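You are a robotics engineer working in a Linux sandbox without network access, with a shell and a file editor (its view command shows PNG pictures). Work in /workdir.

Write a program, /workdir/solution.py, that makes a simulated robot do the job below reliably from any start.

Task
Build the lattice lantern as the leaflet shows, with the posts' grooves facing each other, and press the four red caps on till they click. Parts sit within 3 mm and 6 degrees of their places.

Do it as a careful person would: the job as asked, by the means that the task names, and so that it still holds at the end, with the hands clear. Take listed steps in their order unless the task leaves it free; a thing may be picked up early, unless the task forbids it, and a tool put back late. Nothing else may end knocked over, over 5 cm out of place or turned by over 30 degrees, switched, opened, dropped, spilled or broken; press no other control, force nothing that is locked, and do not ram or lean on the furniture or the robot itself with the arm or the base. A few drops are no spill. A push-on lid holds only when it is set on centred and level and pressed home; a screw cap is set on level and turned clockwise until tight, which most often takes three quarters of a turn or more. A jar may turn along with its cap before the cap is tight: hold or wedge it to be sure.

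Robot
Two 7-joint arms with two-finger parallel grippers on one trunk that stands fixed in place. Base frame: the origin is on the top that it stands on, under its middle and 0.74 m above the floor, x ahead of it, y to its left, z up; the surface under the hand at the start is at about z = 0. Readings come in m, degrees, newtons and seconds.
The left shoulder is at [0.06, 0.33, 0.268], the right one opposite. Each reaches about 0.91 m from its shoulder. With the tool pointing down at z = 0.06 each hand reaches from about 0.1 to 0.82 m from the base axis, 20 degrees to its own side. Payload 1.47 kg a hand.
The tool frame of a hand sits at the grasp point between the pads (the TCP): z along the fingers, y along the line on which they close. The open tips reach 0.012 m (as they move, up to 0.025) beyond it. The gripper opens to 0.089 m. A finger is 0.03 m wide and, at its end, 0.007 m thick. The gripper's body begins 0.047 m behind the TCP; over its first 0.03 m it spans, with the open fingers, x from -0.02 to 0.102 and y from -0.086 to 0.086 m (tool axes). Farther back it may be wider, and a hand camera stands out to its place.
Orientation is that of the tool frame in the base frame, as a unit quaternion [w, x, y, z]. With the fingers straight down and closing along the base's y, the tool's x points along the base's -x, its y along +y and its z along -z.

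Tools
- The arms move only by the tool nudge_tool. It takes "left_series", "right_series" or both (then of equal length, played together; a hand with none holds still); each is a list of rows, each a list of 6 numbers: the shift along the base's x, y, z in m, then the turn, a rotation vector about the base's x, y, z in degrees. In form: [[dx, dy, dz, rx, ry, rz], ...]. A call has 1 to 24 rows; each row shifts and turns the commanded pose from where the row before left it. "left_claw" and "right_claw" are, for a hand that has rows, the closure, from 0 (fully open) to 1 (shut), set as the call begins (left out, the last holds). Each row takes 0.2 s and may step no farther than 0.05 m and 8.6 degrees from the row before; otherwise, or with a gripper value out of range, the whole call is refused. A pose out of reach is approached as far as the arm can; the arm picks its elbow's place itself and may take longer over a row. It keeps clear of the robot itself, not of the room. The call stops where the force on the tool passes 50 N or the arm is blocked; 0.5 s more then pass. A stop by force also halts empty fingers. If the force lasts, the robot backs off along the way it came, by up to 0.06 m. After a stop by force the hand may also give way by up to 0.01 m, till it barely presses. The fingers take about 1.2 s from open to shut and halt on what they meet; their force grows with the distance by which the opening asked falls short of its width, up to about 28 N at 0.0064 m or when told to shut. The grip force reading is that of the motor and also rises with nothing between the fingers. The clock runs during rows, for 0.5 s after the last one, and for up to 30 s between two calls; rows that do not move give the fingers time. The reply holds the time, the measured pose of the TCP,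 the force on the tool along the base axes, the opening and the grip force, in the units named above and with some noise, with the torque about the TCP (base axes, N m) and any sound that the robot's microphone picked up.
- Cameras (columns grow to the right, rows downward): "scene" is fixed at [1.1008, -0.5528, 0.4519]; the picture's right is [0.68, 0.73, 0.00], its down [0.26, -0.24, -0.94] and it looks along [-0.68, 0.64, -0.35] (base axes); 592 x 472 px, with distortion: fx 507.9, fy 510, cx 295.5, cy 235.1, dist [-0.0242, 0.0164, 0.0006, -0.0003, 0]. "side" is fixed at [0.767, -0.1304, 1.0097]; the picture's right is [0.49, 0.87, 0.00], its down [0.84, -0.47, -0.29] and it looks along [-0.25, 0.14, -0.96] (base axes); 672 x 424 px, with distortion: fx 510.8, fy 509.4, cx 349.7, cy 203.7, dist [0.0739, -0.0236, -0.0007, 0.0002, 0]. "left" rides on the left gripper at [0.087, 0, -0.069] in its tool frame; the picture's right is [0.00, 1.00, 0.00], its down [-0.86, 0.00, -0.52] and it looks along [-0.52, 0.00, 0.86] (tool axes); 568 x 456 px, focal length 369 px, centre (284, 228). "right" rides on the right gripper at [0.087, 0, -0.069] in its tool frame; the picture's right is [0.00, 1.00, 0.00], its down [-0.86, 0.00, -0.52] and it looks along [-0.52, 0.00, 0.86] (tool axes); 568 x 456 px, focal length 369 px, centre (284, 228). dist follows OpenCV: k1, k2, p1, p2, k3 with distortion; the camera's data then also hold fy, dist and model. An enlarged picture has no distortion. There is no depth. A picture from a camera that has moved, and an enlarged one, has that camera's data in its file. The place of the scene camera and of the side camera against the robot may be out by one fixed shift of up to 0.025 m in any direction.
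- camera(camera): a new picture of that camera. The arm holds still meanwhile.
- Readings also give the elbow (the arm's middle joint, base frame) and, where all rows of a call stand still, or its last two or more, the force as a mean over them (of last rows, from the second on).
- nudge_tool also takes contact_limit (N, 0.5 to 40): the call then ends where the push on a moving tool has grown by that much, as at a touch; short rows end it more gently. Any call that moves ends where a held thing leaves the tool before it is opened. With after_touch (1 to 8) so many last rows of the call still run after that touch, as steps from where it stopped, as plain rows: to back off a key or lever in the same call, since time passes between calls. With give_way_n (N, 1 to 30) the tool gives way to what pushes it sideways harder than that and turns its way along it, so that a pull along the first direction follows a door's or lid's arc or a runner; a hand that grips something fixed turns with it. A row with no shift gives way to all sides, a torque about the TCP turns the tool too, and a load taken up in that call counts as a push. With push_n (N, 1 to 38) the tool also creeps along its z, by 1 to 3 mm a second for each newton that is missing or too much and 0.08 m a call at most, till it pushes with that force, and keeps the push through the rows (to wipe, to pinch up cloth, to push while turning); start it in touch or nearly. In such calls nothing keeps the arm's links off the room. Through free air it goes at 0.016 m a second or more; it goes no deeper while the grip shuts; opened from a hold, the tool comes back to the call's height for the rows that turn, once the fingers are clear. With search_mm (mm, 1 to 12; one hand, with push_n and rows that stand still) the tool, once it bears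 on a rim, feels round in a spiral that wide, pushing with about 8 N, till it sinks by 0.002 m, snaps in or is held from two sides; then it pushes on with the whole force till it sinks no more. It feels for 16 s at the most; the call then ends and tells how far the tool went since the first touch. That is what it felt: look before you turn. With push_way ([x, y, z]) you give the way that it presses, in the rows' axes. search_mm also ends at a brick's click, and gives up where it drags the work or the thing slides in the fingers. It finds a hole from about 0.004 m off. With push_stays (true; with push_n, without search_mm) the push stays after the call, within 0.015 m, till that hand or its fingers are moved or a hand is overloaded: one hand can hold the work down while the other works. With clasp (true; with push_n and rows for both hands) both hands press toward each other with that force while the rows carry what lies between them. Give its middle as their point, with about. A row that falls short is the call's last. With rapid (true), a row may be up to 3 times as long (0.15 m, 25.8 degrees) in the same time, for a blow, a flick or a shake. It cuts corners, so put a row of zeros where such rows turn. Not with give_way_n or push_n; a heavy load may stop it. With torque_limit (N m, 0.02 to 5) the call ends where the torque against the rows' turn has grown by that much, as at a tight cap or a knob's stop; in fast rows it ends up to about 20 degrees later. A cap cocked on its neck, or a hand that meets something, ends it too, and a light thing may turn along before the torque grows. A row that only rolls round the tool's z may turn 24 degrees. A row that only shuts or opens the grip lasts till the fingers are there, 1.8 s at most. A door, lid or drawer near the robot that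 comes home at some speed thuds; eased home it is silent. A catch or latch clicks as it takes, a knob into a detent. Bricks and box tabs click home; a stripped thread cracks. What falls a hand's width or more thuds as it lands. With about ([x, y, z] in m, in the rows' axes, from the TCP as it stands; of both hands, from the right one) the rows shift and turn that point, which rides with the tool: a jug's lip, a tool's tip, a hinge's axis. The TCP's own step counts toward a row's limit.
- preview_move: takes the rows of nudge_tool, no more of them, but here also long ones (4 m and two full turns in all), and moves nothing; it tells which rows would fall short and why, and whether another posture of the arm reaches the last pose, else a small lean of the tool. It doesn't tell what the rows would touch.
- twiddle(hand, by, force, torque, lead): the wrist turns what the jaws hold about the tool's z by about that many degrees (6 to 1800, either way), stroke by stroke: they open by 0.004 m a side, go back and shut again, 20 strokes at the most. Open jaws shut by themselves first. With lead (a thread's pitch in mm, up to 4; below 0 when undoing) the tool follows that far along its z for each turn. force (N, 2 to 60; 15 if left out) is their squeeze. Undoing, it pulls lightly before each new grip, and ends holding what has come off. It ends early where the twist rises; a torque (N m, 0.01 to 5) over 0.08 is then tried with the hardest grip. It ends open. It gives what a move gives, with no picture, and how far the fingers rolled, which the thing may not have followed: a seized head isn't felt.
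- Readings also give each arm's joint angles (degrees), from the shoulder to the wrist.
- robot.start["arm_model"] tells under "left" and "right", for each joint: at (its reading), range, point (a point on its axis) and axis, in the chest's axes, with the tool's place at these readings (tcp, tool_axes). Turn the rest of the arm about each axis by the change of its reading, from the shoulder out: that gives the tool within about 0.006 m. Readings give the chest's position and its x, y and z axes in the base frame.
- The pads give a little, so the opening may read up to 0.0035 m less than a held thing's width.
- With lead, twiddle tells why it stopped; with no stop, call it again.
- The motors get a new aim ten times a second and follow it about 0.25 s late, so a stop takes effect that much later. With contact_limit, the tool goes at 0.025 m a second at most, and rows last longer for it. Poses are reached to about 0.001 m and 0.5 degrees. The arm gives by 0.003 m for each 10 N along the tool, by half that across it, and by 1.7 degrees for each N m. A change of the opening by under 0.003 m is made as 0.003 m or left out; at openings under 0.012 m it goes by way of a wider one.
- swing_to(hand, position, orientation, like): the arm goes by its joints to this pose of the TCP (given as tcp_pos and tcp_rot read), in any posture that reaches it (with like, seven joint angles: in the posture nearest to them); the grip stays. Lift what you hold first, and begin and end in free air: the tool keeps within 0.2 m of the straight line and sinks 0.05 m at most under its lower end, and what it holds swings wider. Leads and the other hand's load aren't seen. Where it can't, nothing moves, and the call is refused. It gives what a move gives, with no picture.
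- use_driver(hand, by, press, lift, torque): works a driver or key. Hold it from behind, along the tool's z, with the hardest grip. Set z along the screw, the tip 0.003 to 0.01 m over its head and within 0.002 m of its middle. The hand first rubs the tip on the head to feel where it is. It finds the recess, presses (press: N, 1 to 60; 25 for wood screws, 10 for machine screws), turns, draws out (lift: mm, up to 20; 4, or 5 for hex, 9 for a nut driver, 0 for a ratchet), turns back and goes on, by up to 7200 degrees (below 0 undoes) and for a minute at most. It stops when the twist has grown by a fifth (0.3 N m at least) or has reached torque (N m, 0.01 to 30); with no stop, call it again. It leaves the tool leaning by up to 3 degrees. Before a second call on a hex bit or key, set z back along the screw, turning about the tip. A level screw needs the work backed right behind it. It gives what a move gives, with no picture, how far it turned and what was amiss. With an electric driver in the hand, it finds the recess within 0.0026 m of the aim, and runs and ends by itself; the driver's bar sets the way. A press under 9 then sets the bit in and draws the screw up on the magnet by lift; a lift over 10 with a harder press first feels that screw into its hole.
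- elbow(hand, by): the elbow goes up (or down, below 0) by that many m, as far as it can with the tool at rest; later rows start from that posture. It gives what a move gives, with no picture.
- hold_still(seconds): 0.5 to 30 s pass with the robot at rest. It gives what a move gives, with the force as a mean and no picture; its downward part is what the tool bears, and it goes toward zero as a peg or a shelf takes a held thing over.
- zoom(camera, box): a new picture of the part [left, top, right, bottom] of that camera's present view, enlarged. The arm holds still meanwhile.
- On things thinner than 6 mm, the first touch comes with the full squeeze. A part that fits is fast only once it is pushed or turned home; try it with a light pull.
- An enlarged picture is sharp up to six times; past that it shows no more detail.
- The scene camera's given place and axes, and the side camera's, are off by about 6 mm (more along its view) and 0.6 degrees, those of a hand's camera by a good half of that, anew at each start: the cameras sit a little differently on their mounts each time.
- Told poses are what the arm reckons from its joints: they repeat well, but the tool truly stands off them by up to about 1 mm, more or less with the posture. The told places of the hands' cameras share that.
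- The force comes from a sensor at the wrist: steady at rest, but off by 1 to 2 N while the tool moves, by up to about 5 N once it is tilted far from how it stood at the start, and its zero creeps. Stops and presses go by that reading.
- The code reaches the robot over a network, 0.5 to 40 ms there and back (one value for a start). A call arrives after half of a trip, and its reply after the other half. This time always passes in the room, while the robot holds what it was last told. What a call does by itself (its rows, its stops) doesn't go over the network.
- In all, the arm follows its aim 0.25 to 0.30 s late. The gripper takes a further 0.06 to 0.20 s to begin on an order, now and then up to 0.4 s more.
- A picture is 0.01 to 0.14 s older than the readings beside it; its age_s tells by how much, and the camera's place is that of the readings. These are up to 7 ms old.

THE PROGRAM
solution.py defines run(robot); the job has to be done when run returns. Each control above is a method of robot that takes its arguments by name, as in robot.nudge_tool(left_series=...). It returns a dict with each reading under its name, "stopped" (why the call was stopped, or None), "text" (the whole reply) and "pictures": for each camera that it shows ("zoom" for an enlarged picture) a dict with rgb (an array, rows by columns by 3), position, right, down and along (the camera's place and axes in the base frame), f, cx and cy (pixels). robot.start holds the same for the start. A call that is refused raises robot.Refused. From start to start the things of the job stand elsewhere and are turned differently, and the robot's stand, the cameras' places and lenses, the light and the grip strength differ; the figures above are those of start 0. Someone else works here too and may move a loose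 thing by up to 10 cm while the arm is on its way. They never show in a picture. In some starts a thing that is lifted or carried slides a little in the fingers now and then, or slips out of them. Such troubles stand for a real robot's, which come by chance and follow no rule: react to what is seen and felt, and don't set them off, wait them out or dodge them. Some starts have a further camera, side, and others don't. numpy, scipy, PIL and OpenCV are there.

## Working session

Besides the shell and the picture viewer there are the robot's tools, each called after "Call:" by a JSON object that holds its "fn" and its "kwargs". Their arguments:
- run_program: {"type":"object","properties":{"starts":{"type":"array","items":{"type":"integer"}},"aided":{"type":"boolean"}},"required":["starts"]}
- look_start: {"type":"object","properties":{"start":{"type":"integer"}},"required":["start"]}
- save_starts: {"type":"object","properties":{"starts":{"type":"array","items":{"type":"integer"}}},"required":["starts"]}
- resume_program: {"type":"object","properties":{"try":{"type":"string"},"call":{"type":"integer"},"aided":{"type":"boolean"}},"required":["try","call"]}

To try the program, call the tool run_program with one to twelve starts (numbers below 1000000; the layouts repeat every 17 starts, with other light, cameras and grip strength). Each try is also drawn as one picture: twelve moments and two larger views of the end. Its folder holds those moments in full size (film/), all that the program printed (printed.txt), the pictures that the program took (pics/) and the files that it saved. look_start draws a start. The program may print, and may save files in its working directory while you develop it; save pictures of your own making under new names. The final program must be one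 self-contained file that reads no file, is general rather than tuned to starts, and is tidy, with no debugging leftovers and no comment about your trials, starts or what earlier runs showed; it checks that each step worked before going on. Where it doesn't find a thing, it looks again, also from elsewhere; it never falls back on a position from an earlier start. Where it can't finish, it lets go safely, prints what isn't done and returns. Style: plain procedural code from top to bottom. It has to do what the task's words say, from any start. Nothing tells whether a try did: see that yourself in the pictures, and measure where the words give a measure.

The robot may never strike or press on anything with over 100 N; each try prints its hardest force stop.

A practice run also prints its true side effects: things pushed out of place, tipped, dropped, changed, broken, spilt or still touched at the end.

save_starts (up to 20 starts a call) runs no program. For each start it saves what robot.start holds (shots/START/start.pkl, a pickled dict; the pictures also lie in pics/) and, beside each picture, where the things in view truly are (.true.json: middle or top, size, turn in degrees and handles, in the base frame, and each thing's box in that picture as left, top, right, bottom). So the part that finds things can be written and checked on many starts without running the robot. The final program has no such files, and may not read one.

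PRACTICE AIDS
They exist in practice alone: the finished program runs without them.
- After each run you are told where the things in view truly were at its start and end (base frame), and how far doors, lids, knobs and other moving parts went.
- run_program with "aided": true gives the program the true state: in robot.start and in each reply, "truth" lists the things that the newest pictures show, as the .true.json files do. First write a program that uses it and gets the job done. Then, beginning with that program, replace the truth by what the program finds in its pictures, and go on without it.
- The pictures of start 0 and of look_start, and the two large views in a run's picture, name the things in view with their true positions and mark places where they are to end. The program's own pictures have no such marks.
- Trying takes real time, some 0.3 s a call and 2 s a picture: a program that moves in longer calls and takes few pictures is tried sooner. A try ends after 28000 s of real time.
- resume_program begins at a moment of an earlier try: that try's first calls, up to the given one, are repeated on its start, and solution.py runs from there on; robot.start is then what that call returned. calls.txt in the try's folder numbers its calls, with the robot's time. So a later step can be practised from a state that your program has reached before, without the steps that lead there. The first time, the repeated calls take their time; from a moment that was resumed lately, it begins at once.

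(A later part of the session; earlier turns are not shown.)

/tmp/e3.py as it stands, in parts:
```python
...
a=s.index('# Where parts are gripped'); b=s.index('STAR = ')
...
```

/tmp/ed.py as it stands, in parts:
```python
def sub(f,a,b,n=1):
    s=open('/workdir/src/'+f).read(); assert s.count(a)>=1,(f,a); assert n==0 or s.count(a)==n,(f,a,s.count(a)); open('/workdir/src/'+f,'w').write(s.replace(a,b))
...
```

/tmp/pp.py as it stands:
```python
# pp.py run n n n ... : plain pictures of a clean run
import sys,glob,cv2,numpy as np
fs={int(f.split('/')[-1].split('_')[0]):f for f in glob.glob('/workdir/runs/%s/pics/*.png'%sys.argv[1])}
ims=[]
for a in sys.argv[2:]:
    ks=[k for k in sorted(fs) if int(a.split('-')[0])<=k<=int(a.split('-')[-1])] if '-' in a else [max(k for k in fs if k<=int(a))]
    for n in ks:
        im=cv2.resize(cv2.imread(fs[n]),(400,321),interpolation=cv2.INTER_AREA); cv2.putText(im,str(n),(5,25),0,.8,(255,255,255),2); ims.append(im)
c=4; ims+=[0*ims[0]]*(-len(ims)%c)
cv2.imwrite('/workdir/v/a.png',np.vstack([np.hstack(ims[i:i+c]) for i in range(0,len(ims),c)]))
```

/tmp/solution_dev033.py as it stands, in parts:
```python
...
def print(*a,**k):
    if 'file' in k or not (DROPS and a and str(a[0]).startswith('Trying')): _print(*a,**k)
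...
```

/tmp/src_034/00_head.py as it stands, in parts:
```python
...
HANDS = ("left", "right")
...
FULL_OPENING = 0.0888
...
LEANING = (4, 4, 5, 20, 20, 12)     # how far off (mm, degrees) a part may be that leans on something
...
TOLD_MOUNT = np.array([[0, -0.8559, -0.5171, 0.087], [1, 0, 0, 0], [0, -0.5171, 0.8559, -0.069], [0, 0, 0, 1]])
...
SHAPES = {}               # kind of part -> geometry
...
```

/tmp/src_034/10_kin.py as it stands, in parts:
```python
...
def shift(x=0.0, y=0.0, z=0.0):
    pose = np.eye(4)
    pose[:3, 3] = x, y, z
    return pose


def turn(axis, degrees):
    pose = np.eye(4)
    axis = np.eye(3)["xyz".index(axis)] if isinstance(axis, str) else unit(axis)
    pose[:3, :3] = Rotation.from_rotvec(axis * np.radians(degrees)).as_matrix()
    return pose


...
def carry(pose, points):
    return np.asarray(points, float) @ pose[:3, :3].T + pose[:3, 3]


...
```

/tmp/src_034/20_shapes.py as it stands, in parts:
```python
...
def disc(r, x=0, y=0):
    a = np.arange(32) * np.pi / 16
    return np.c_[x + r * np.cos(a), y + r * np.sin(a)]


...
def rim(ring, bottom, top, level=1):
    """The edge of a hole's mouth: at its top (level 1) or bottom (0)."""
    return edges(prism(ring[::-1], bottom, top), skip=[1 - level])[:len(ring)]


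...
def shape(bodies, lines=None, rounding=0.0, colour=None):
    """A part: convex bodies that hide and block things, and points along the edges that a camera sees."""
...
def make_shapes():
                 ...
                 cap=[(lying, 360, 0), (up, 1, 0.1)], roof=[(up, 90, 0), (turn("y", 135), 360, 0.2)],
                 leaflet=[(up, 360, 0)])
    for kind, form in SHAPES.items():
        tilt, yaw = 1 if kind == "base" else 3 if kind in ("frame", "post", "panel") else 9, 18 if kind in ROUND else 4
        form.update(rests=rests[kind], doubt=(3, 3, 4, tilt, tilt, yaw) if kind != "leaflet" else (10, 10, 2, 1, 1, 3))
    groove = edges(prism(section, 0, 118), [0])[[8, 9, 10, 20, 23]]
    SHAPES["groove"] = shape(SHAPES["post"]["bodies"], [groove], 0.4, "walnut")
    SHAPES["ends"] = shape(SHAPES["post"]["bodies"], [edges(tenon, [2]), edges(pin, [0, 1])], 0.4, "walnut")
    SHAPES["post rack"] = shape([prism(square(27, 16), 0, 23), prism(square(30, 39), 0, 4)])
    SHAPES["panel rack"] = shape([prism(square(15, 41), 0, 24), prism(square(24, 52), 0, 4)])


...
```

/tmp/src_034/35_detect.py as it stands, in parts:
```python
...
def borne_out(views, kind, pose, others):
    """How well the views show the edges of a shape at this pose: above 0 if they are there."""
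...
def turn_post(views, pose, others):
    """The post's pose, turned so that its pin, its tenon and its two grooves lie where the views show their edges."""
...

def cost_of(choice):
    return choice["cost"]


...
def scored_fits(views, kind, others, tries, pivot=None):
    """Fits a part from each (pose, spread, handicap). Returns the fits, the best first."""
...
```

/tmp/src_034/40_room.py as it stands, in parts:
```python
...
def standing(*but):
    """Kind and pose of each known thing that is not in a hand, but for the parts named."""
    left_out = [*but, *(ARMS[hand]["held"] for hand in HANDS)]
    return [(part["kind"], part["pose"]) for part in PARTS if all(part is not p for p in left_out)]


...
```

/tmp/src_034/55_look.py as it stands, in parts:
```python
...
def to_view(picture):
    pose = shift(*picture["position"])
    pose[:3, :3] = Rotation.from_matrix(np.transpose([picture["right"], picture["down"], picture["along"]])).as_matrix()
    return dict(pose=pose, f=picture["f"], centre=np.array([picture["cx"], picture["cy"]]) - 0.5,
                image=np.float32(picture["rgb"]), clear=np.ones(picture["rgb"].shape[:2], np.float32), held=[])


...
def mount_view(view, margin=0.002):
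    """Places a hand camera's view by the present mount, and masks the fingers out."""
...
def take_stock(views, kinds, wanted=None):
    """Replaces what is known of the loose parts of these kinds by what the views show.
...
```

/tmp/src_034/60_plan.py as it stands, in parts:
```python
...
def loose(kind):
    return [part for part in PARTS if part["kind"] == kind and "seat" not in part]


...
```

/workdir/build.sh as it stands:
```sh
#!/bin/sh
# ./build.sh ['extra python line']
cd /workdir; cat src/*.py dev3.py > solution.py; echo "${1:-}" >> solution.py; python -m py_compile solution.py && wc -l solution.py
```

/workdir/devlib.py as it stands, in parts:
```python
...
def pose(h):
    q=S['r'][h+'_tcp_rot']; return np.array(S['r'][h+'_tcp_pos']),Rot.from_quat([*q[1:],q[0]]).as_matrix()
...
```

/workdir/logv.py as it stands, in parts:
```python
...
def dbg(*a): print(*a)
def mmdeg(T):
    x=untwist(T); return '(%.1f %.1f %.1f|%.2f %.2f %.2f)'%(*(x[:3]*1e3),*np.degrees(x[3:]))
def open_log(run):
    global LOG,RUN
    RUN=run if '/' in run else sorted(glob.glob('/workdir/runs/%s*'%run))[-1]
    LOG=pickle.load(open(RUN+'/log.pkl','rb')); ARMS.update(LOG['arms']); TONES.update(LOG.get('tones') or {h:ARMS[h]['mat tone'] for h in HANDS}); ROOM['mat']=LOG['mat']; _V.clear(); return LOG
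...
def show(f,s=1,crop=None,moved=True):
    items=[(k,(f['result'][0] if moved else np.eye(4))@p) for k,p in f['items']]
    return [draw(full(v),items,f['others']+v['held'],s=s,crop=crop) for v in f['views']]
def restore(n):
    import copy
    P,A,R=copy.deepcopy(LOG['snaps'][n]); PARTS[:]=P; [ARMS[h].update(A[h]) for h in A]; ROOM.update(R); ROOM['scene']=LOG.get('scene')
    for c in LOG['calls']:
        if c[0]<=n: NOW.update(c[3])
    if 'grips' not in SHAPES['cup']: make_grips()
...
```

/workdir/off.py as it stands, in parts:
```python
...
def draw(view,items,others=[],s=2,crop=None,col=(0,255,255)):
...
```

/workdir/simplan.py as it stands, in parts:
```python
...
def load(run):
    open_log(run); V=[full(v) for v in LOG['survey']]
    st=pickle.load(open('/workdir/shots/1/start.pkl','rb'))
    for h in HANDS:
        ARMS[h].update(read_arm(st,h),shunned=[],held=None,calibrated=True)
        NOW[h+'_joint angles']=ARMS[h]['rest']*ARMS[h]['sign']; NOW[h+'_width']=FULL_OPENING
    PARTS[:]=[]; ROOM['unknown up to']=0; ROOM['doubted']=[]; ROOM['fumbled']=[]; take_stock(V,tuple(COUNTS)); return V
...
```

View /workdir/v/a.png

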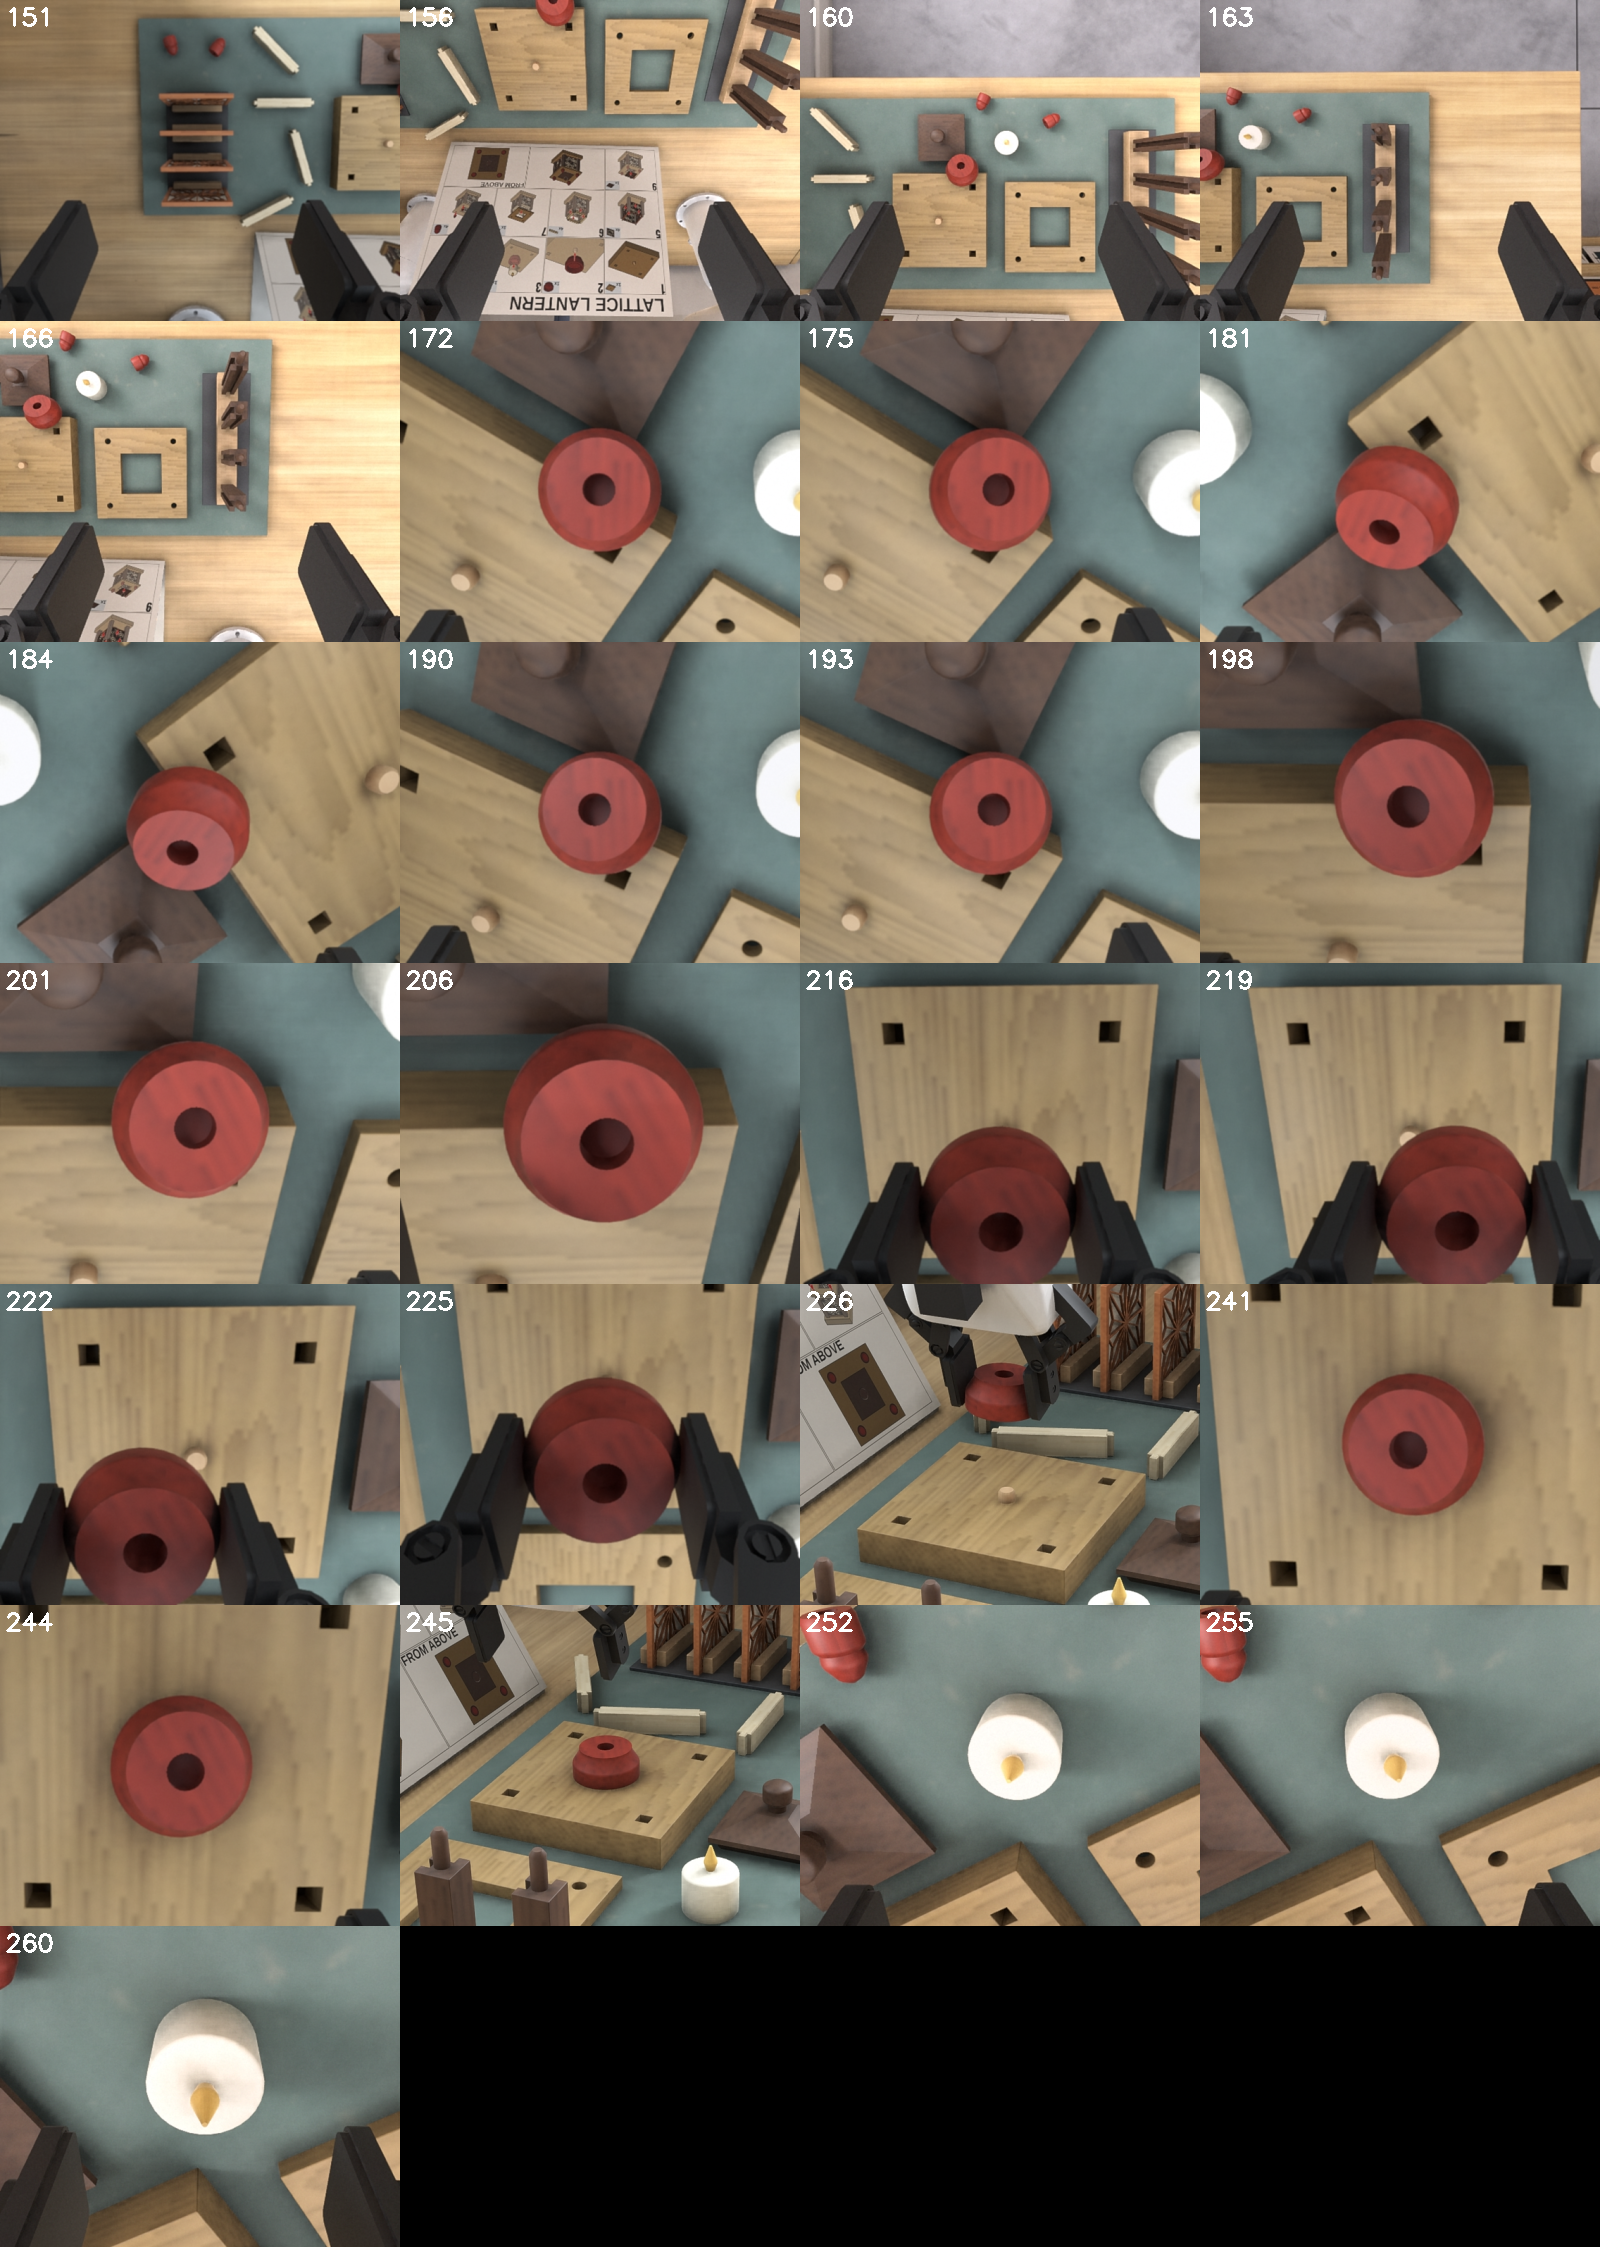

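```bash
cd /workdir && ls runs/034_start136/pics/*.png | sed 's/.*\///; s/.png//' | sort -n | tail -14 | tr '\n' ' '; python /tmp/pp.py 034_start136 1160-1272; grep -n "" runs/034_start136/calls.txt | sed -n 1175,1225p | cut -d: -f2 | tr '\n' ';'
```

```text
1208_zoom 1219_zoom 1223_zoom 1226_zoom 1229_zoom 1230_zoom 1244_zoom 1247_zoom 1248_zoom 1264_zoom 1267_zoom 1272_zoom 1282_zoom 1283_zoom 1175 1635.6 s nudge_tool;1176 1637.0 s nudge_tool;1177 1639.2 s nudge_tool;1178 1640.6 s nudge_tool;1179 1641.6 s nudge_tool;1180 1642.4 s nudge_tool;1181 1642.5 s zoom;1182 1643.7 s nudge_tool;1183 1644.5 s nudge_tool;1184 1644.5 s zoom;1185 1644.9 s zoom;1186 1647.8 s swing_to;1187 1650.2 s swing_to;1188 1652.2 s nudge_tool;1189 1654.6 s swing_to;1190 1658.9 s nudge_tool;1191 1660.3 s nudge_tool;1192 1661.3 s nudge_tool;1193 1662.3 s nudge_tool;1194 1667.7 s nudge_tool;1195 1671.9 s nudge_tool;1196 1674.2 s nudge_tool;1197 1684.2 s swing_to;1198 1686.8 s swing_to;1199 1687.8 s nudge_tool;1200 1688.6 s nudge_tool;1201 1688.6 s zoom;1202 1689.8 s nudge_tool;1203 1690.6 s nudge_tool;1204 1690.7 s zoom;1205 1692.1 s nudge_tool;1206 1693.5 s nudge_tool;1207 1694.8 s nudge_tool;1208 1695.5 s nudge_tool;1209 1695.6 s zoom;1210 1698.0 s nudge_tool;1211 1699.2 s nudge_tool;1212 1700.8 s nudge_tool;1213 1702.7 s nudge_tool;1214 1703.7 s nudge_tool;1215 1725.6 s swing_to;1216 1727.9 s swing_to;1217 1728.7 s nudge_tool;1218 1728.7 s zoom;1219 1728.7 s zoom;1220 1730.4 s nudge_tool;1221 1739.5 s nudge_tool;1222 1748.3 s nudge_tool;1223 1757.4 s nudge_tool;1224 1765.3 s nudge_tool;1225 1772.5 s nudge_tool;
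```

View /workdir/v/a.png

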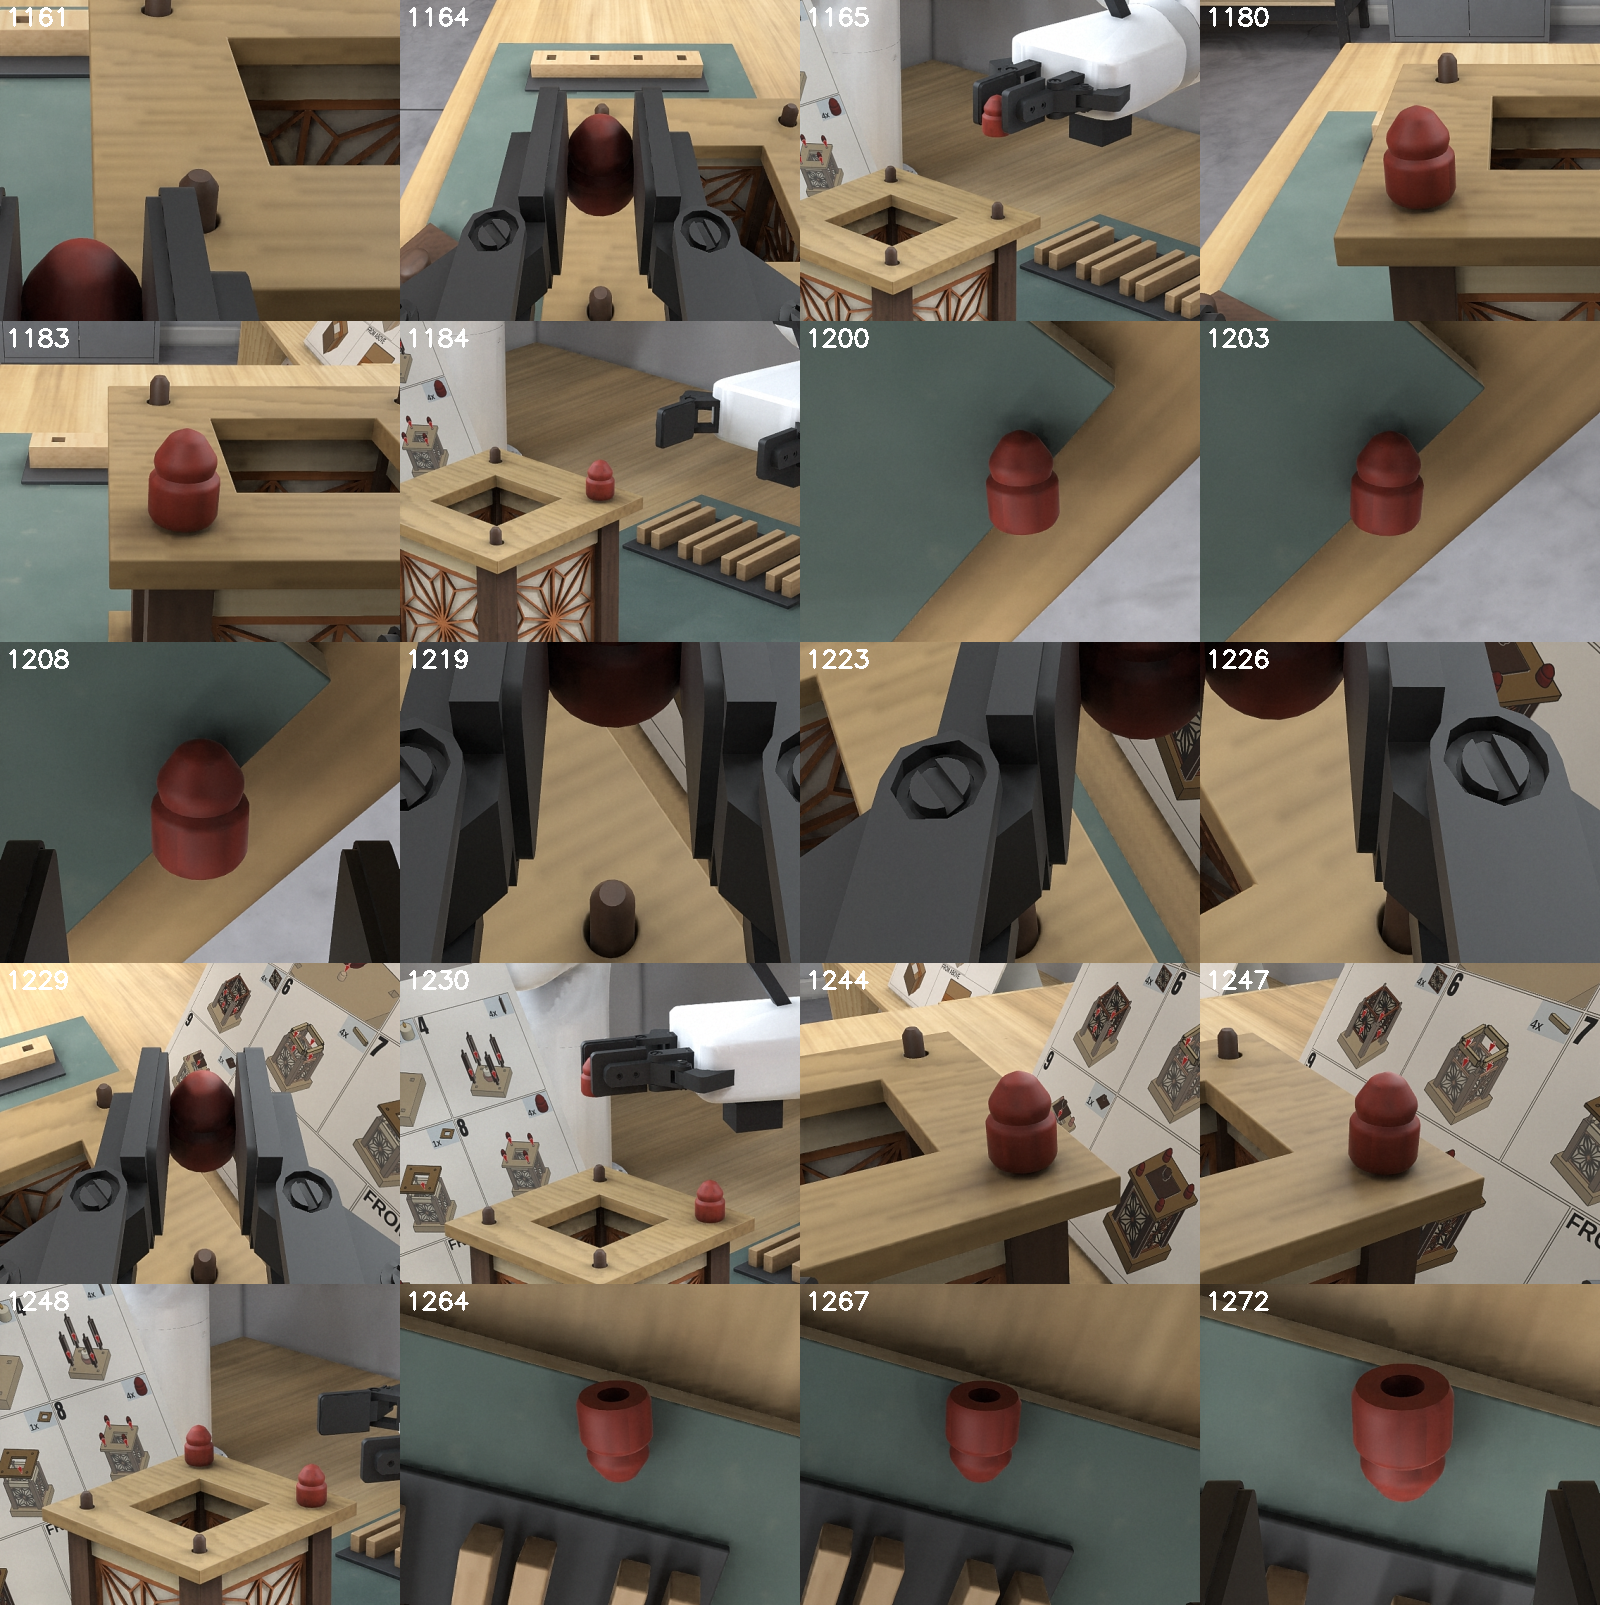

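```bash
cd /workdir && python - <<'E'
import cv2,numpy as np,json
r='runs/034_start136/'
ims=[cv2.resize(cv2.imread(r+'pics/%s_zoom.png'%n),(480,385)) for n in (1282,1283)]
cv2.imwrite('v/a.png',np.hstack(ims)); print(open(r+'pics/1282_zoom.json').read()[:600])
E
```

```text
{"position": [0.4571, 0.1455, 0.1757], "right": [-0.6138, -0.6129, 0.4977], "down": [-0.4204, 0.7873, 0.451], "along": [-0.6682, 0.0677, -0.7409], "f": 643.1, "cx": 289.2, "cy": 63.3, "age_s": 0.032}
```

View /workdir/v/a.png

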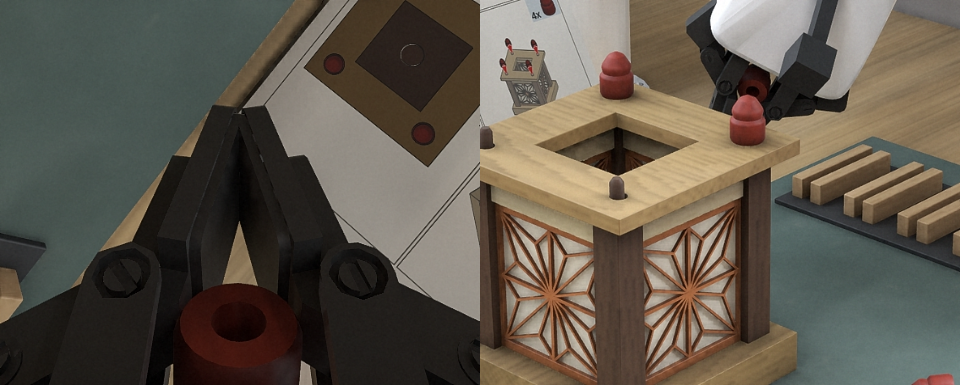

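```bash
cd /workdir && ./build.sh 'MAXSET=7
_w2=work_on
def work_on(kind):
    if kind=="post":
        for _ in range(3):
            with suppress(Setback):
                w=choose("frame")[0]
                if w is None: dbg("no way"); break
                hand,part=w["hand"],w["part"]; take_turn(hand); open_to(hand,FULL_OPENING); travel(hand,part["pose"]@w["grab"]@shift(z=-BACK),w["joints"]); measure_part(hand,part)
                grab=part["pose"]@w["grab"]; map_room(hand,part); dbg("FRAME",hand,floor_room(grab,hand_boxes(w["width"])),box_room(grab,swept_hand(w["opening"]))); ARMS[hand]["shunned"].append(grab)
        raise TestEnd()
    return _w2(kind)
'
```

```text
2413 solution.py
```

Call:
{"fn": "run_program", "kwargs": {"starts": [137,146]}}

```text
start 137: the program ran to its end; ended at 249 s after 182 calls; force stops 0; side effects: none; picture: runs/035_start137/film.png
truly, at the start (base frame, m): oak lantern base middle [0.425, 0.02, 0.029], turned 90.0 degrees; red candle cup middle [0.623, -0.314, 0.024], turned -145.0 degrees; battery candle middle [0.579, 0.143, 0.037], turned -99.0 degrees; grooved walnut post middle [0.546, -0.305, 0.096], turned 90.0 degrees; lattice panel middle [0.492, 0.325, 0.064], turned 90.0 degrees; maple rail middle [0.32, 0.162, 0.022], turned -137.0 degrees; grooved walnut post middle [0.492, -0.305, 0.096], turned 90.0 degrees; lattice panel middle [0.444, 0.325, 0.064], turned 90.0 degrees; maple rail middle [0.404, 0.21, 0.022], turned -105.0 degrees; grooved walnut post middle [0.438, -0.305, 0.096], turned 90.0 degrees; lattice panel middle [0.396, 0.325, 0.064], turned 90.0 degrees; maple rail middle [0.444, 0.185, 0.022], turned 90.0 degrees; grooved walnut post middle [0.384, -0.305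, 0.096], turned 90.0 degrees; lattice panel middle [0.348, 0.325, 0.064], turned 90.0 degrees; maple rail middle [0.492, 0.185, 0.022], turned 90.0 degrees; oak top frame middle [0.41, -0.163, 0.017], turned 90.0 degrees
truly, at the end (base frame, m): oak lantern base middle [0.425, 0.02, 0.029], turned 90.0 degrees; red candle cup middle [0.426, 0.02, 0.05], turned -136.0 degrees; battery candle middle [0.426, 0.02, 0.076], turned -131.0 degrees; grooved walnut post middle [0.546, -0.305, 0.096], turned 90.0 degrees; lattice panel middle [0.492, 0.325, 0.064], turned 90.0 degrees; maple rail middle [0.32, 0.162, 0.022], turned -137.0 degrees; grooved walnut post middle [0.492, -0.305, 0.096], turned 90.0 degrees; lattice panel middle [0.444, 0.325, 0.064], turned 90.0 degrees; maple rail middle [0.404, 0.21, 0.022], turned -105.0 degrees; grooved walnut post middle [0.438, -0.305, 0.096], turned 90.0 degrees; lattice panel middle [0.396, 0.325, 0.064], turned 90.0 degrees; maple rail middle [0.444, 0.185, 0.022], turned 90.0 degrees; grooved walnut post middle [0.384, -0.305, 0.096], turned 90.0 degrees; lattice panel middle [0.348, 0.325, 0.064], turned 90.0 degrees; maple rail middle [0.492, 0.185, 0.022], turned 90.0 degrees; oak top frame middle [0.41, -0.163, 0.017], turned 90.0 degrees
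test ends
real 252 cpu 57 calls 182 sim 248.6

start 146: the program ran to its end; ended at 295 s after 215 calls; force stops 0; side effects: none; picture: runs/035_start146/film.png
truly, at the start (base frame, m): oak lantern base middle [0.425, 0.02, 0.029], turned 90.0 degrees; red candle cup middle [0.639, -0.349, 0.02], turned 26.0 degrees; battery candle middle [0.551, -0.089, 0.037], turned 88.0 degrees; grooved walnut post middle [0.546, -0.305, 0.096], turned 90.0 degrees; lattice panel middle [0.492, 0.325, 0.064], turned 90.0 degrees; maple rail middle [0.311, 0.208, 0.022], turned -62.0 degrees; grooved walnut post middle [0.492, -0.305, 0.096], turned 90.0 degrees; lattice panel middle [0.444, 0.325, 0.064], turned 90.0 degrees; maple rail middle [0.402, 0.153, 0.022], turned 18.0 degrees; grooved walnut post middle [0.438, -0.305, 0.096], turned 90.0 degrees; lattice panel middle [0.396, 0.325, 0.064], turned 90.0 degrees; maple rail middle [0.574, 0.199, 0.022], turned -134.0 degrees; grooved walnut post middle [0.384, -0.305, 0.096], turned 90.0 degrees; lattice panel middle [0.348, 0.325, 0.064], turned 90.0 degrees; maple rail middle [0.492, 0.185, 0.022], turned 90.0 degrees; oak top frame middle [0.41, -0.163, 0.017], turned 90.0 degrees
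truly, at the end (base frame, m): oak lantern base middle [0.425, 0.02, 0.029], turned 90.0 degrees; red candle cup middle [0.425, 0.02, 0.05], turned 168.0 degrees; battery candle middle [0.425, 0.02, 0.076], turned 28.0 degrees; grooved walnut post middle [0.546, -0.305, 0.096], turned 90.0 degrees; lattice panel middle [0.492, 0.325, 0.064], turned 90.0 degrees; maple rail middle [0.311, 0.208, 0.022], turned -62.0 degrees; grooved walnut post middle [0.492, -0.305, 0.096], turned 90.0 degrees; lattice panel middle [0.444, 0.325, 0.064], turned 90.0 degrees; maple rail middle [0.402, 0.153, 0.022], turned 18.0 degrees; grooved walnut post middle [0.438, -0.305, 0.096], turned 90.0 degrees; lattice panel middle [0.396, 0.325, 0.064], turned 90.0 degrees; maple rail middle [0.574, 0.199, 0.022], turned -134.0 degrees; grooved walnut post middle [0.384, -0.305, 0.096], turned 90.0 degrees; lattice panel middle [0.348, 0.325, 0.064], turned 90.0 degrees; maple rail middle [0.492, 0.185, 0.022], turned 90.0 degrees; oak top frame middle [0.41, -0.163, 0.017], turned 90.0 degrees
Trying again: the cup lies otherwise than it seemed.
test ends
real 287 cpu 67 calls 215 sim 294.8
```

```bash
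cd /workdir; grep -h "calibrated\|frame\|FRAME\|lantern\|gripped\|push\|hold\|measured\|no way" runs/035_start137/dbg.txt | cut -c1-220; grep -h "calibrated\|FRAME\|measured frame" runs/035_start146/dbg.txt | cut -c1-200; grep -h "measured frame" runs/033*/dbg.txt runs/028*/dbg.txt | sed 's/.*-> //' | cut -c1-60
```

```text
[31 35s]    scores frame [(1.52, 0), (1.42, 0.1), (0.84, 0.1), (0.82, 0)]
[31 35s] stock frame 1 of 1 (408.0 -161.2 23.4|0.06 0.40 -0.17)
[50 67s] calibrated right 6 6 0.6051 (0.6 0.2 10.2|0.40 0.14 -0.25) part (410.7 -163.0 12.9|-0.03 -0.10 0.08)
[70 92s] calibrated left 6 6 0.6256 (3.3 -1.8 -8.0|0.24 0.08 0.13) part (424.8 20.4 10.2|-0.07 0.10 -0.10)
[70 92s]    scores frame [(1.8, 0), (1.79, 0), (0.87, 0), (0.62, 0.1)]
[70 92s] stock frame 1 of 1 (410.4 -163.0 12.3|-0.09 -0.31 0.09)
[71 92s] FETCH cup right seat 0 cost 0.3127 hold (0.0 0.0 28.8|-173.87 -46.59 0.00) open 0.0748
[80 131s] measured cup (623.8 -314.5 12.1|-0.68 0.14 -0.00) -> (623.5 -314.1 13.0|0.61 -1.04 -1.17) 
[88 141s] gripped 0.0504 off [-0.  -0.7 -0.7 -0.1 -0.1  0.3] [-0.1, -0.1, -0.2]
[101 156s] lantern ('(0.3 -0.5 1.0|-0.01 -0.02 0.09)', 0.99) ('(0.3 -0.5 1.0|-0.01 -0.02 0.09)', 0.99)
[105 158s] hold cup ('(-0.6 0.1 -0.8|-0.05 -0.25 -0.05)', 1.73, 0.86) ('(-0.6 0.1 -0.7|-0.05 -0.26 0.14)', 1.61, 0.86) (-0.0 0.0 0.0|-0.00 -0.01 -0.05) 0.8541 
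[113 171s] push 5 short 1.1612 force [-1.6 -1.   2.5]
[123 180s] lantern ('(0.1 0.2 0.9|-0.01 -0.01 -0.04)', 0.99) ('(0.1 0.2 0.9|-0.01 -0.01 -0.04)', 0.99)
[124 180s] FETCH candle left seat 0 cost 0.5393 hold (0.0 -0.0 39.3|180.00 -0.00 -0.00) open 0.062
[132 193s] measured candle (579.2 142.9 12.7|0.05 -0.63 -0.00) -> (578.9 143.5 9.3|-0.15 -0.50 3.11) 
[140 204s] gripped 0.0372 off [-0.5  0.6 -0.1 -0.3  0.2  0.2] [-0.3, 0.0, 0.1]
[152 216s] lantern ('(-0.9 0.7 -2.3|-0.01 0.00 -0.65)', 0.96) ('(-0.9 0.7 -2.2|-0.01 0.00 -2.08)', 0.97)
[156 219s] hold candle ('(-1.1 0.1 -0.7|-0.07 0.14 -0.15)', 1.25, 0.9) ('(-10.5 -0.1 -17.1|0.48 -2.20 0.22)', 1.14, 0.65) (-0.1 -0.0 0.1|-0.01 0.15 -0.12) 0.8993 
[164 232s] push 5 short -0.7614 force [0.  0.  0.1]
[174 241s] lantern ('(0.2 -0.3 -2.0|-0.02 -0.00 0.44)', 0.97) ('(0.2 -0.3 -2.0|-0.02 -0.00 0.44)', 0.97)
[182 249s]    scores frame [(1.64, 0), (1.64, 0), (0.88, 0), (0.78, 0.1)]
[182 249s] measured frame (410.4 -163.0 12.3|-0.09 -0.31 0.09) -> (410.0 -162.3 9.9|-0.02 0.03 -0.06) 
[182 249s] FRAME left -0.0004 0.0214
[182 249s] no way
[50 71s] calibrated right 6 6 0.6358 (-0.9 5.1 -0.7|0.38 0.12 -0.29) part (410.0 -163.3 12.9|0.08 0.09 90.15)
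[70 96s] calibrated left 6 6 0.8397 (2.7 5.7 -0.8|0.35 -0.05 0.25) part (424.2 19.7 12.2|-0.04 0.17 -0.20)
[199 278s] measured frame (409.4 -163.5 12.4|-0.15 -0.25 90.11) -> (410.1 -163.5 13.1|0.13 0.23 90.15) 
[199 278s] FRAME right 0.0025 0.03
[208 288s] measured frame (410.1 -163.5 13.1|0.13 0.23 90.15) -> (409.3 -163.0 12.0|-0.08 0.14 -0.21) 
[208 288s] FRAME left 0.0018 0.0217
[215 295s] measured frame (409.3 -163.0 12.0|0.05 0.18 89.79) -> (408.7 -163.3 12.1|-0.28 0.26 89.87) 
[215 295s] FRAME left 0.0013 0.0051
(410.0 -163.2 12.6|-0.04 -0.01 0.24) 
(407.0 -168.1 12.8|0.08 0.13 90.01) 
(410.3 -162.9 12.1|0.04 -0.12 0.01) 
(410.1 -262.5 11.3|0.10 -0.29 0.11) 
(409.4 -163.5 12.1|0.09 0.27 90.10) 
(412.9 -150.3 12.5|-0.05 0.05 1.72) 
(409.7 -162.8 12.8|0.11 0.17 89.90) 
(459.9 -13.0 11.9|0.02 -0.02 0.04) 
(459.9 -13.1 11.7|0.05 -0.12 90.02) 
(316.0 -51.7 12.3|0.05 -0.00 44.92) 
(410.0 -162.4 12.1|-0.04 -0.07 90.04) 
(460.3 -13.0 12.4|-0.08 -0.18 0.08) 
(458.5 -17.9 13.0|-0.13 -0.07 90.27) 
(409.5 -162.7 12.1|0.03 -0.05 -0.01) 
(409.5 -162.4 12.1|-0.09 0.03 89.95) 
(590.1 499.2 2.5|0.02 -0.45 90.00) 
(406.2 19.6 177.2|-0.31 0.09 -0.42) 
(410.1 -163.3 12.7|0.04 -0.02 90.18) 
(407.3 -168.4 12.2|-0.04 -0.19 0.02) 
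(410.2 -163.2 12.3|-0.05 -0.03 0.10) 
(409.8 -163.2 12.6|-0.11 0.04 90.06) 
(485.5 -146.7 12.1|-0.04 -0.13 1.80) 
(484.9 -146.3 12.8|-0.00 0.08 1.97) 
(410.1 -163.1 12.3|-0.16 -0.07 90.05) 
(456.5 -145.4 12.3|-0.02 -0.04 0.58) 
(456.0 -145.6 12.3|0.12 0.01 90.68) 
(459.8 -12.9 11.9|-0.04 -0.02 0.01) 
(459.8 -12.8 11.9|0.02 -0.06 0.09) 
(316.0 -51.5 11.8|-0.30 -0.08 45.20) 
(315.7 -52.8 11.8|-0.15 -0.49 44.83) 
(460.4 -12.7 12.4|-0.01 0.02 90.08) 
(459.9 -11.2 10.9|0.08 0.09 0.21) 
(460.3 -12.4 12.5|-0.02 -0.02 0.32) 
(459.9 -10.8 10.9|0.05 0.05 90.43) 
(458.1 -18.8 12.1|-0.08 -0.19 0.31) 
```

```bash
cd /workdir && python - <<'E'
exec(open('/tmp/ed.py').read())
# cup: which way up
sub('20_shapes.py','''    SHAPES["post rack"]''','''    SHAPES["foot hole"] = shape(SHAPES["cup"]["bodies"], [rim(disc(5.8), 0, 9, 0)], 0.4, "red")
    SHAPES["post rack"]''')
sub('35_detect.py','''def cost_of(choice):''','''def turn_cup(views, pose, others):
    """The cup's pose, turned over if the views show the hole in its foot at the other end."""
    over = pose @ shift(z=0.024) @ turn("x", 180)
    over = scored_fits(views, "cup", others, [(over, SHAPES["cup"]["doubt"], 0), (over, LEANING, 0)])[0]["pose"]
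    same, flipped = (borne_out(views, "foot hole", end, others) for end in (pose, over))
    dbg("   hole", round(same * 100), round(flipped * 100))  #DBG
    return over if flipped > same + 0.08 else pose


def turn_right(views, kind, pose, others):
    """The pose of a part whose outline leaves its turn in doubt, turned as its finer marks show."""
    return turn_post(views, pose, others) if kind == "post" else turn_cup(views, pose, others) if kind == "cup" else pose


def cost_of(choice):''')
E
cat > /tmp/t41.py <<'E'
exec(open('/workdir/logv.py').read())
import json
L=open_log('035_start146'); restore(min(L['snaps']))
def pv(n,cam):
    f=glob.glob('/workdir/runs/034_start146/pics/%d_*.png'%n)[0]; c=json.load(open(f[:-3]+'json')); c['rgb']=cv2.imread(f)[...,::-1]
    if 'f' not in c: print(c)
    v=to_view(c); v.update(camera=cam,tool=v['pose']@inv(TOLD_MOUNT),width=FULL_OPENING); return mount_view(v)
cup=loose('cup')[0]; others=standing(cup)
surv=[pv(n,'left' if n<155 else 'right') for n in (141,144,148,151,156,160,163,166)]
take_stock(surv,['cup'],'cup'); cup=loose('cup')[0]; pose=cup['pose']; print('survey',mmdeg(pose),pose[2,2],'->',turn_cup(surv,pose,others)[2,2])
ims=[]
for a,b in ((172,175),(181,184),(190,193),(198,201),(241,244)):
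    best=None
    if a==241: pose=loose('base')[0]['pose']@shift(z=0.026)
    for cam in HANDS:
        V=[pv(a,cam),pv(b,cam)]; near=shift(*carry(pose,SHAPES['cup']['middle']))
        f=scored_fits(V,'cup',others,[(pose,SHAPES['cup']['doubt'],0),(pose,LEANING,0.1)])[0]
        if best is None or f['cost']<best[0]['cost']: best=(f,V,cam)
    f,V,cam=best; p2=turn_cup(V,f['pose'],others); print(a,cam,mmdeg(f['pose']),round(f['cost'],2),round(f['support'],2),'up',f['pose'][2,2].round(2),'->',p2[2,2].round(2),carry(p2,SHAPES['cup']['middle'])*1e3)
    ims.append(np.vstack([draw(V[0],[('cup',p)],others,s=1) for p in (f['pose'],p2)])); pose=f['pose']
cv2.imwrite('v/a.png',cv2.resize(np.hstack(ims),None,fx=.6,fy=.6,interpolation=cv2.INTER_AREA))
E
python /tmp/t41.py
```

```text
   scores cup [(1.51, 0), (1.43, 0.1), (1.22, 0.1), (1.18, 0.2)]
stock cup 1 of 1 (507.7 -15.9 25.6|10.02 -5.22 4.15)
   hole 0 -14
survey (507.7 -15.9 25.6|10.02 -5.22 4.15) 0.9806220126177695 -> 0.9806220126177695
   hole 0 4
172 right (506.2 -12.3 25.9|9.36 4.12 2.23) 0.48 0.57 up 0.98 -> 0.98 [507.07 -14.24  37.72]
   hole 0 -20
181 right (508.7 -18.3 23.8|14.69 -0.24 0.76) 0.43 0.61 up 0.97 -> 0.97 [508.69 -21.3   35.45]
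   hole 0 -25
190 left (506.9 -14.9 24.5|10.78 4.82 -1.57) 0.4 0.63 up 0.98 -> 0.98 [507.9  -17.14  36.29]
   hole 0 0
198 left (500.8 -19.1 24.7|-0.08 25.33 3.20) 0.21 0.82 up 0.9 -> 0.9 [505.95 -18.99  35.53]
   hole 0 -1
241 left (425.3 19.4 24.6|0.03 -2.09 0.46) 0.14 0.89 up 1.0 -> 1.0 [424.9   19.38  36.61]
```

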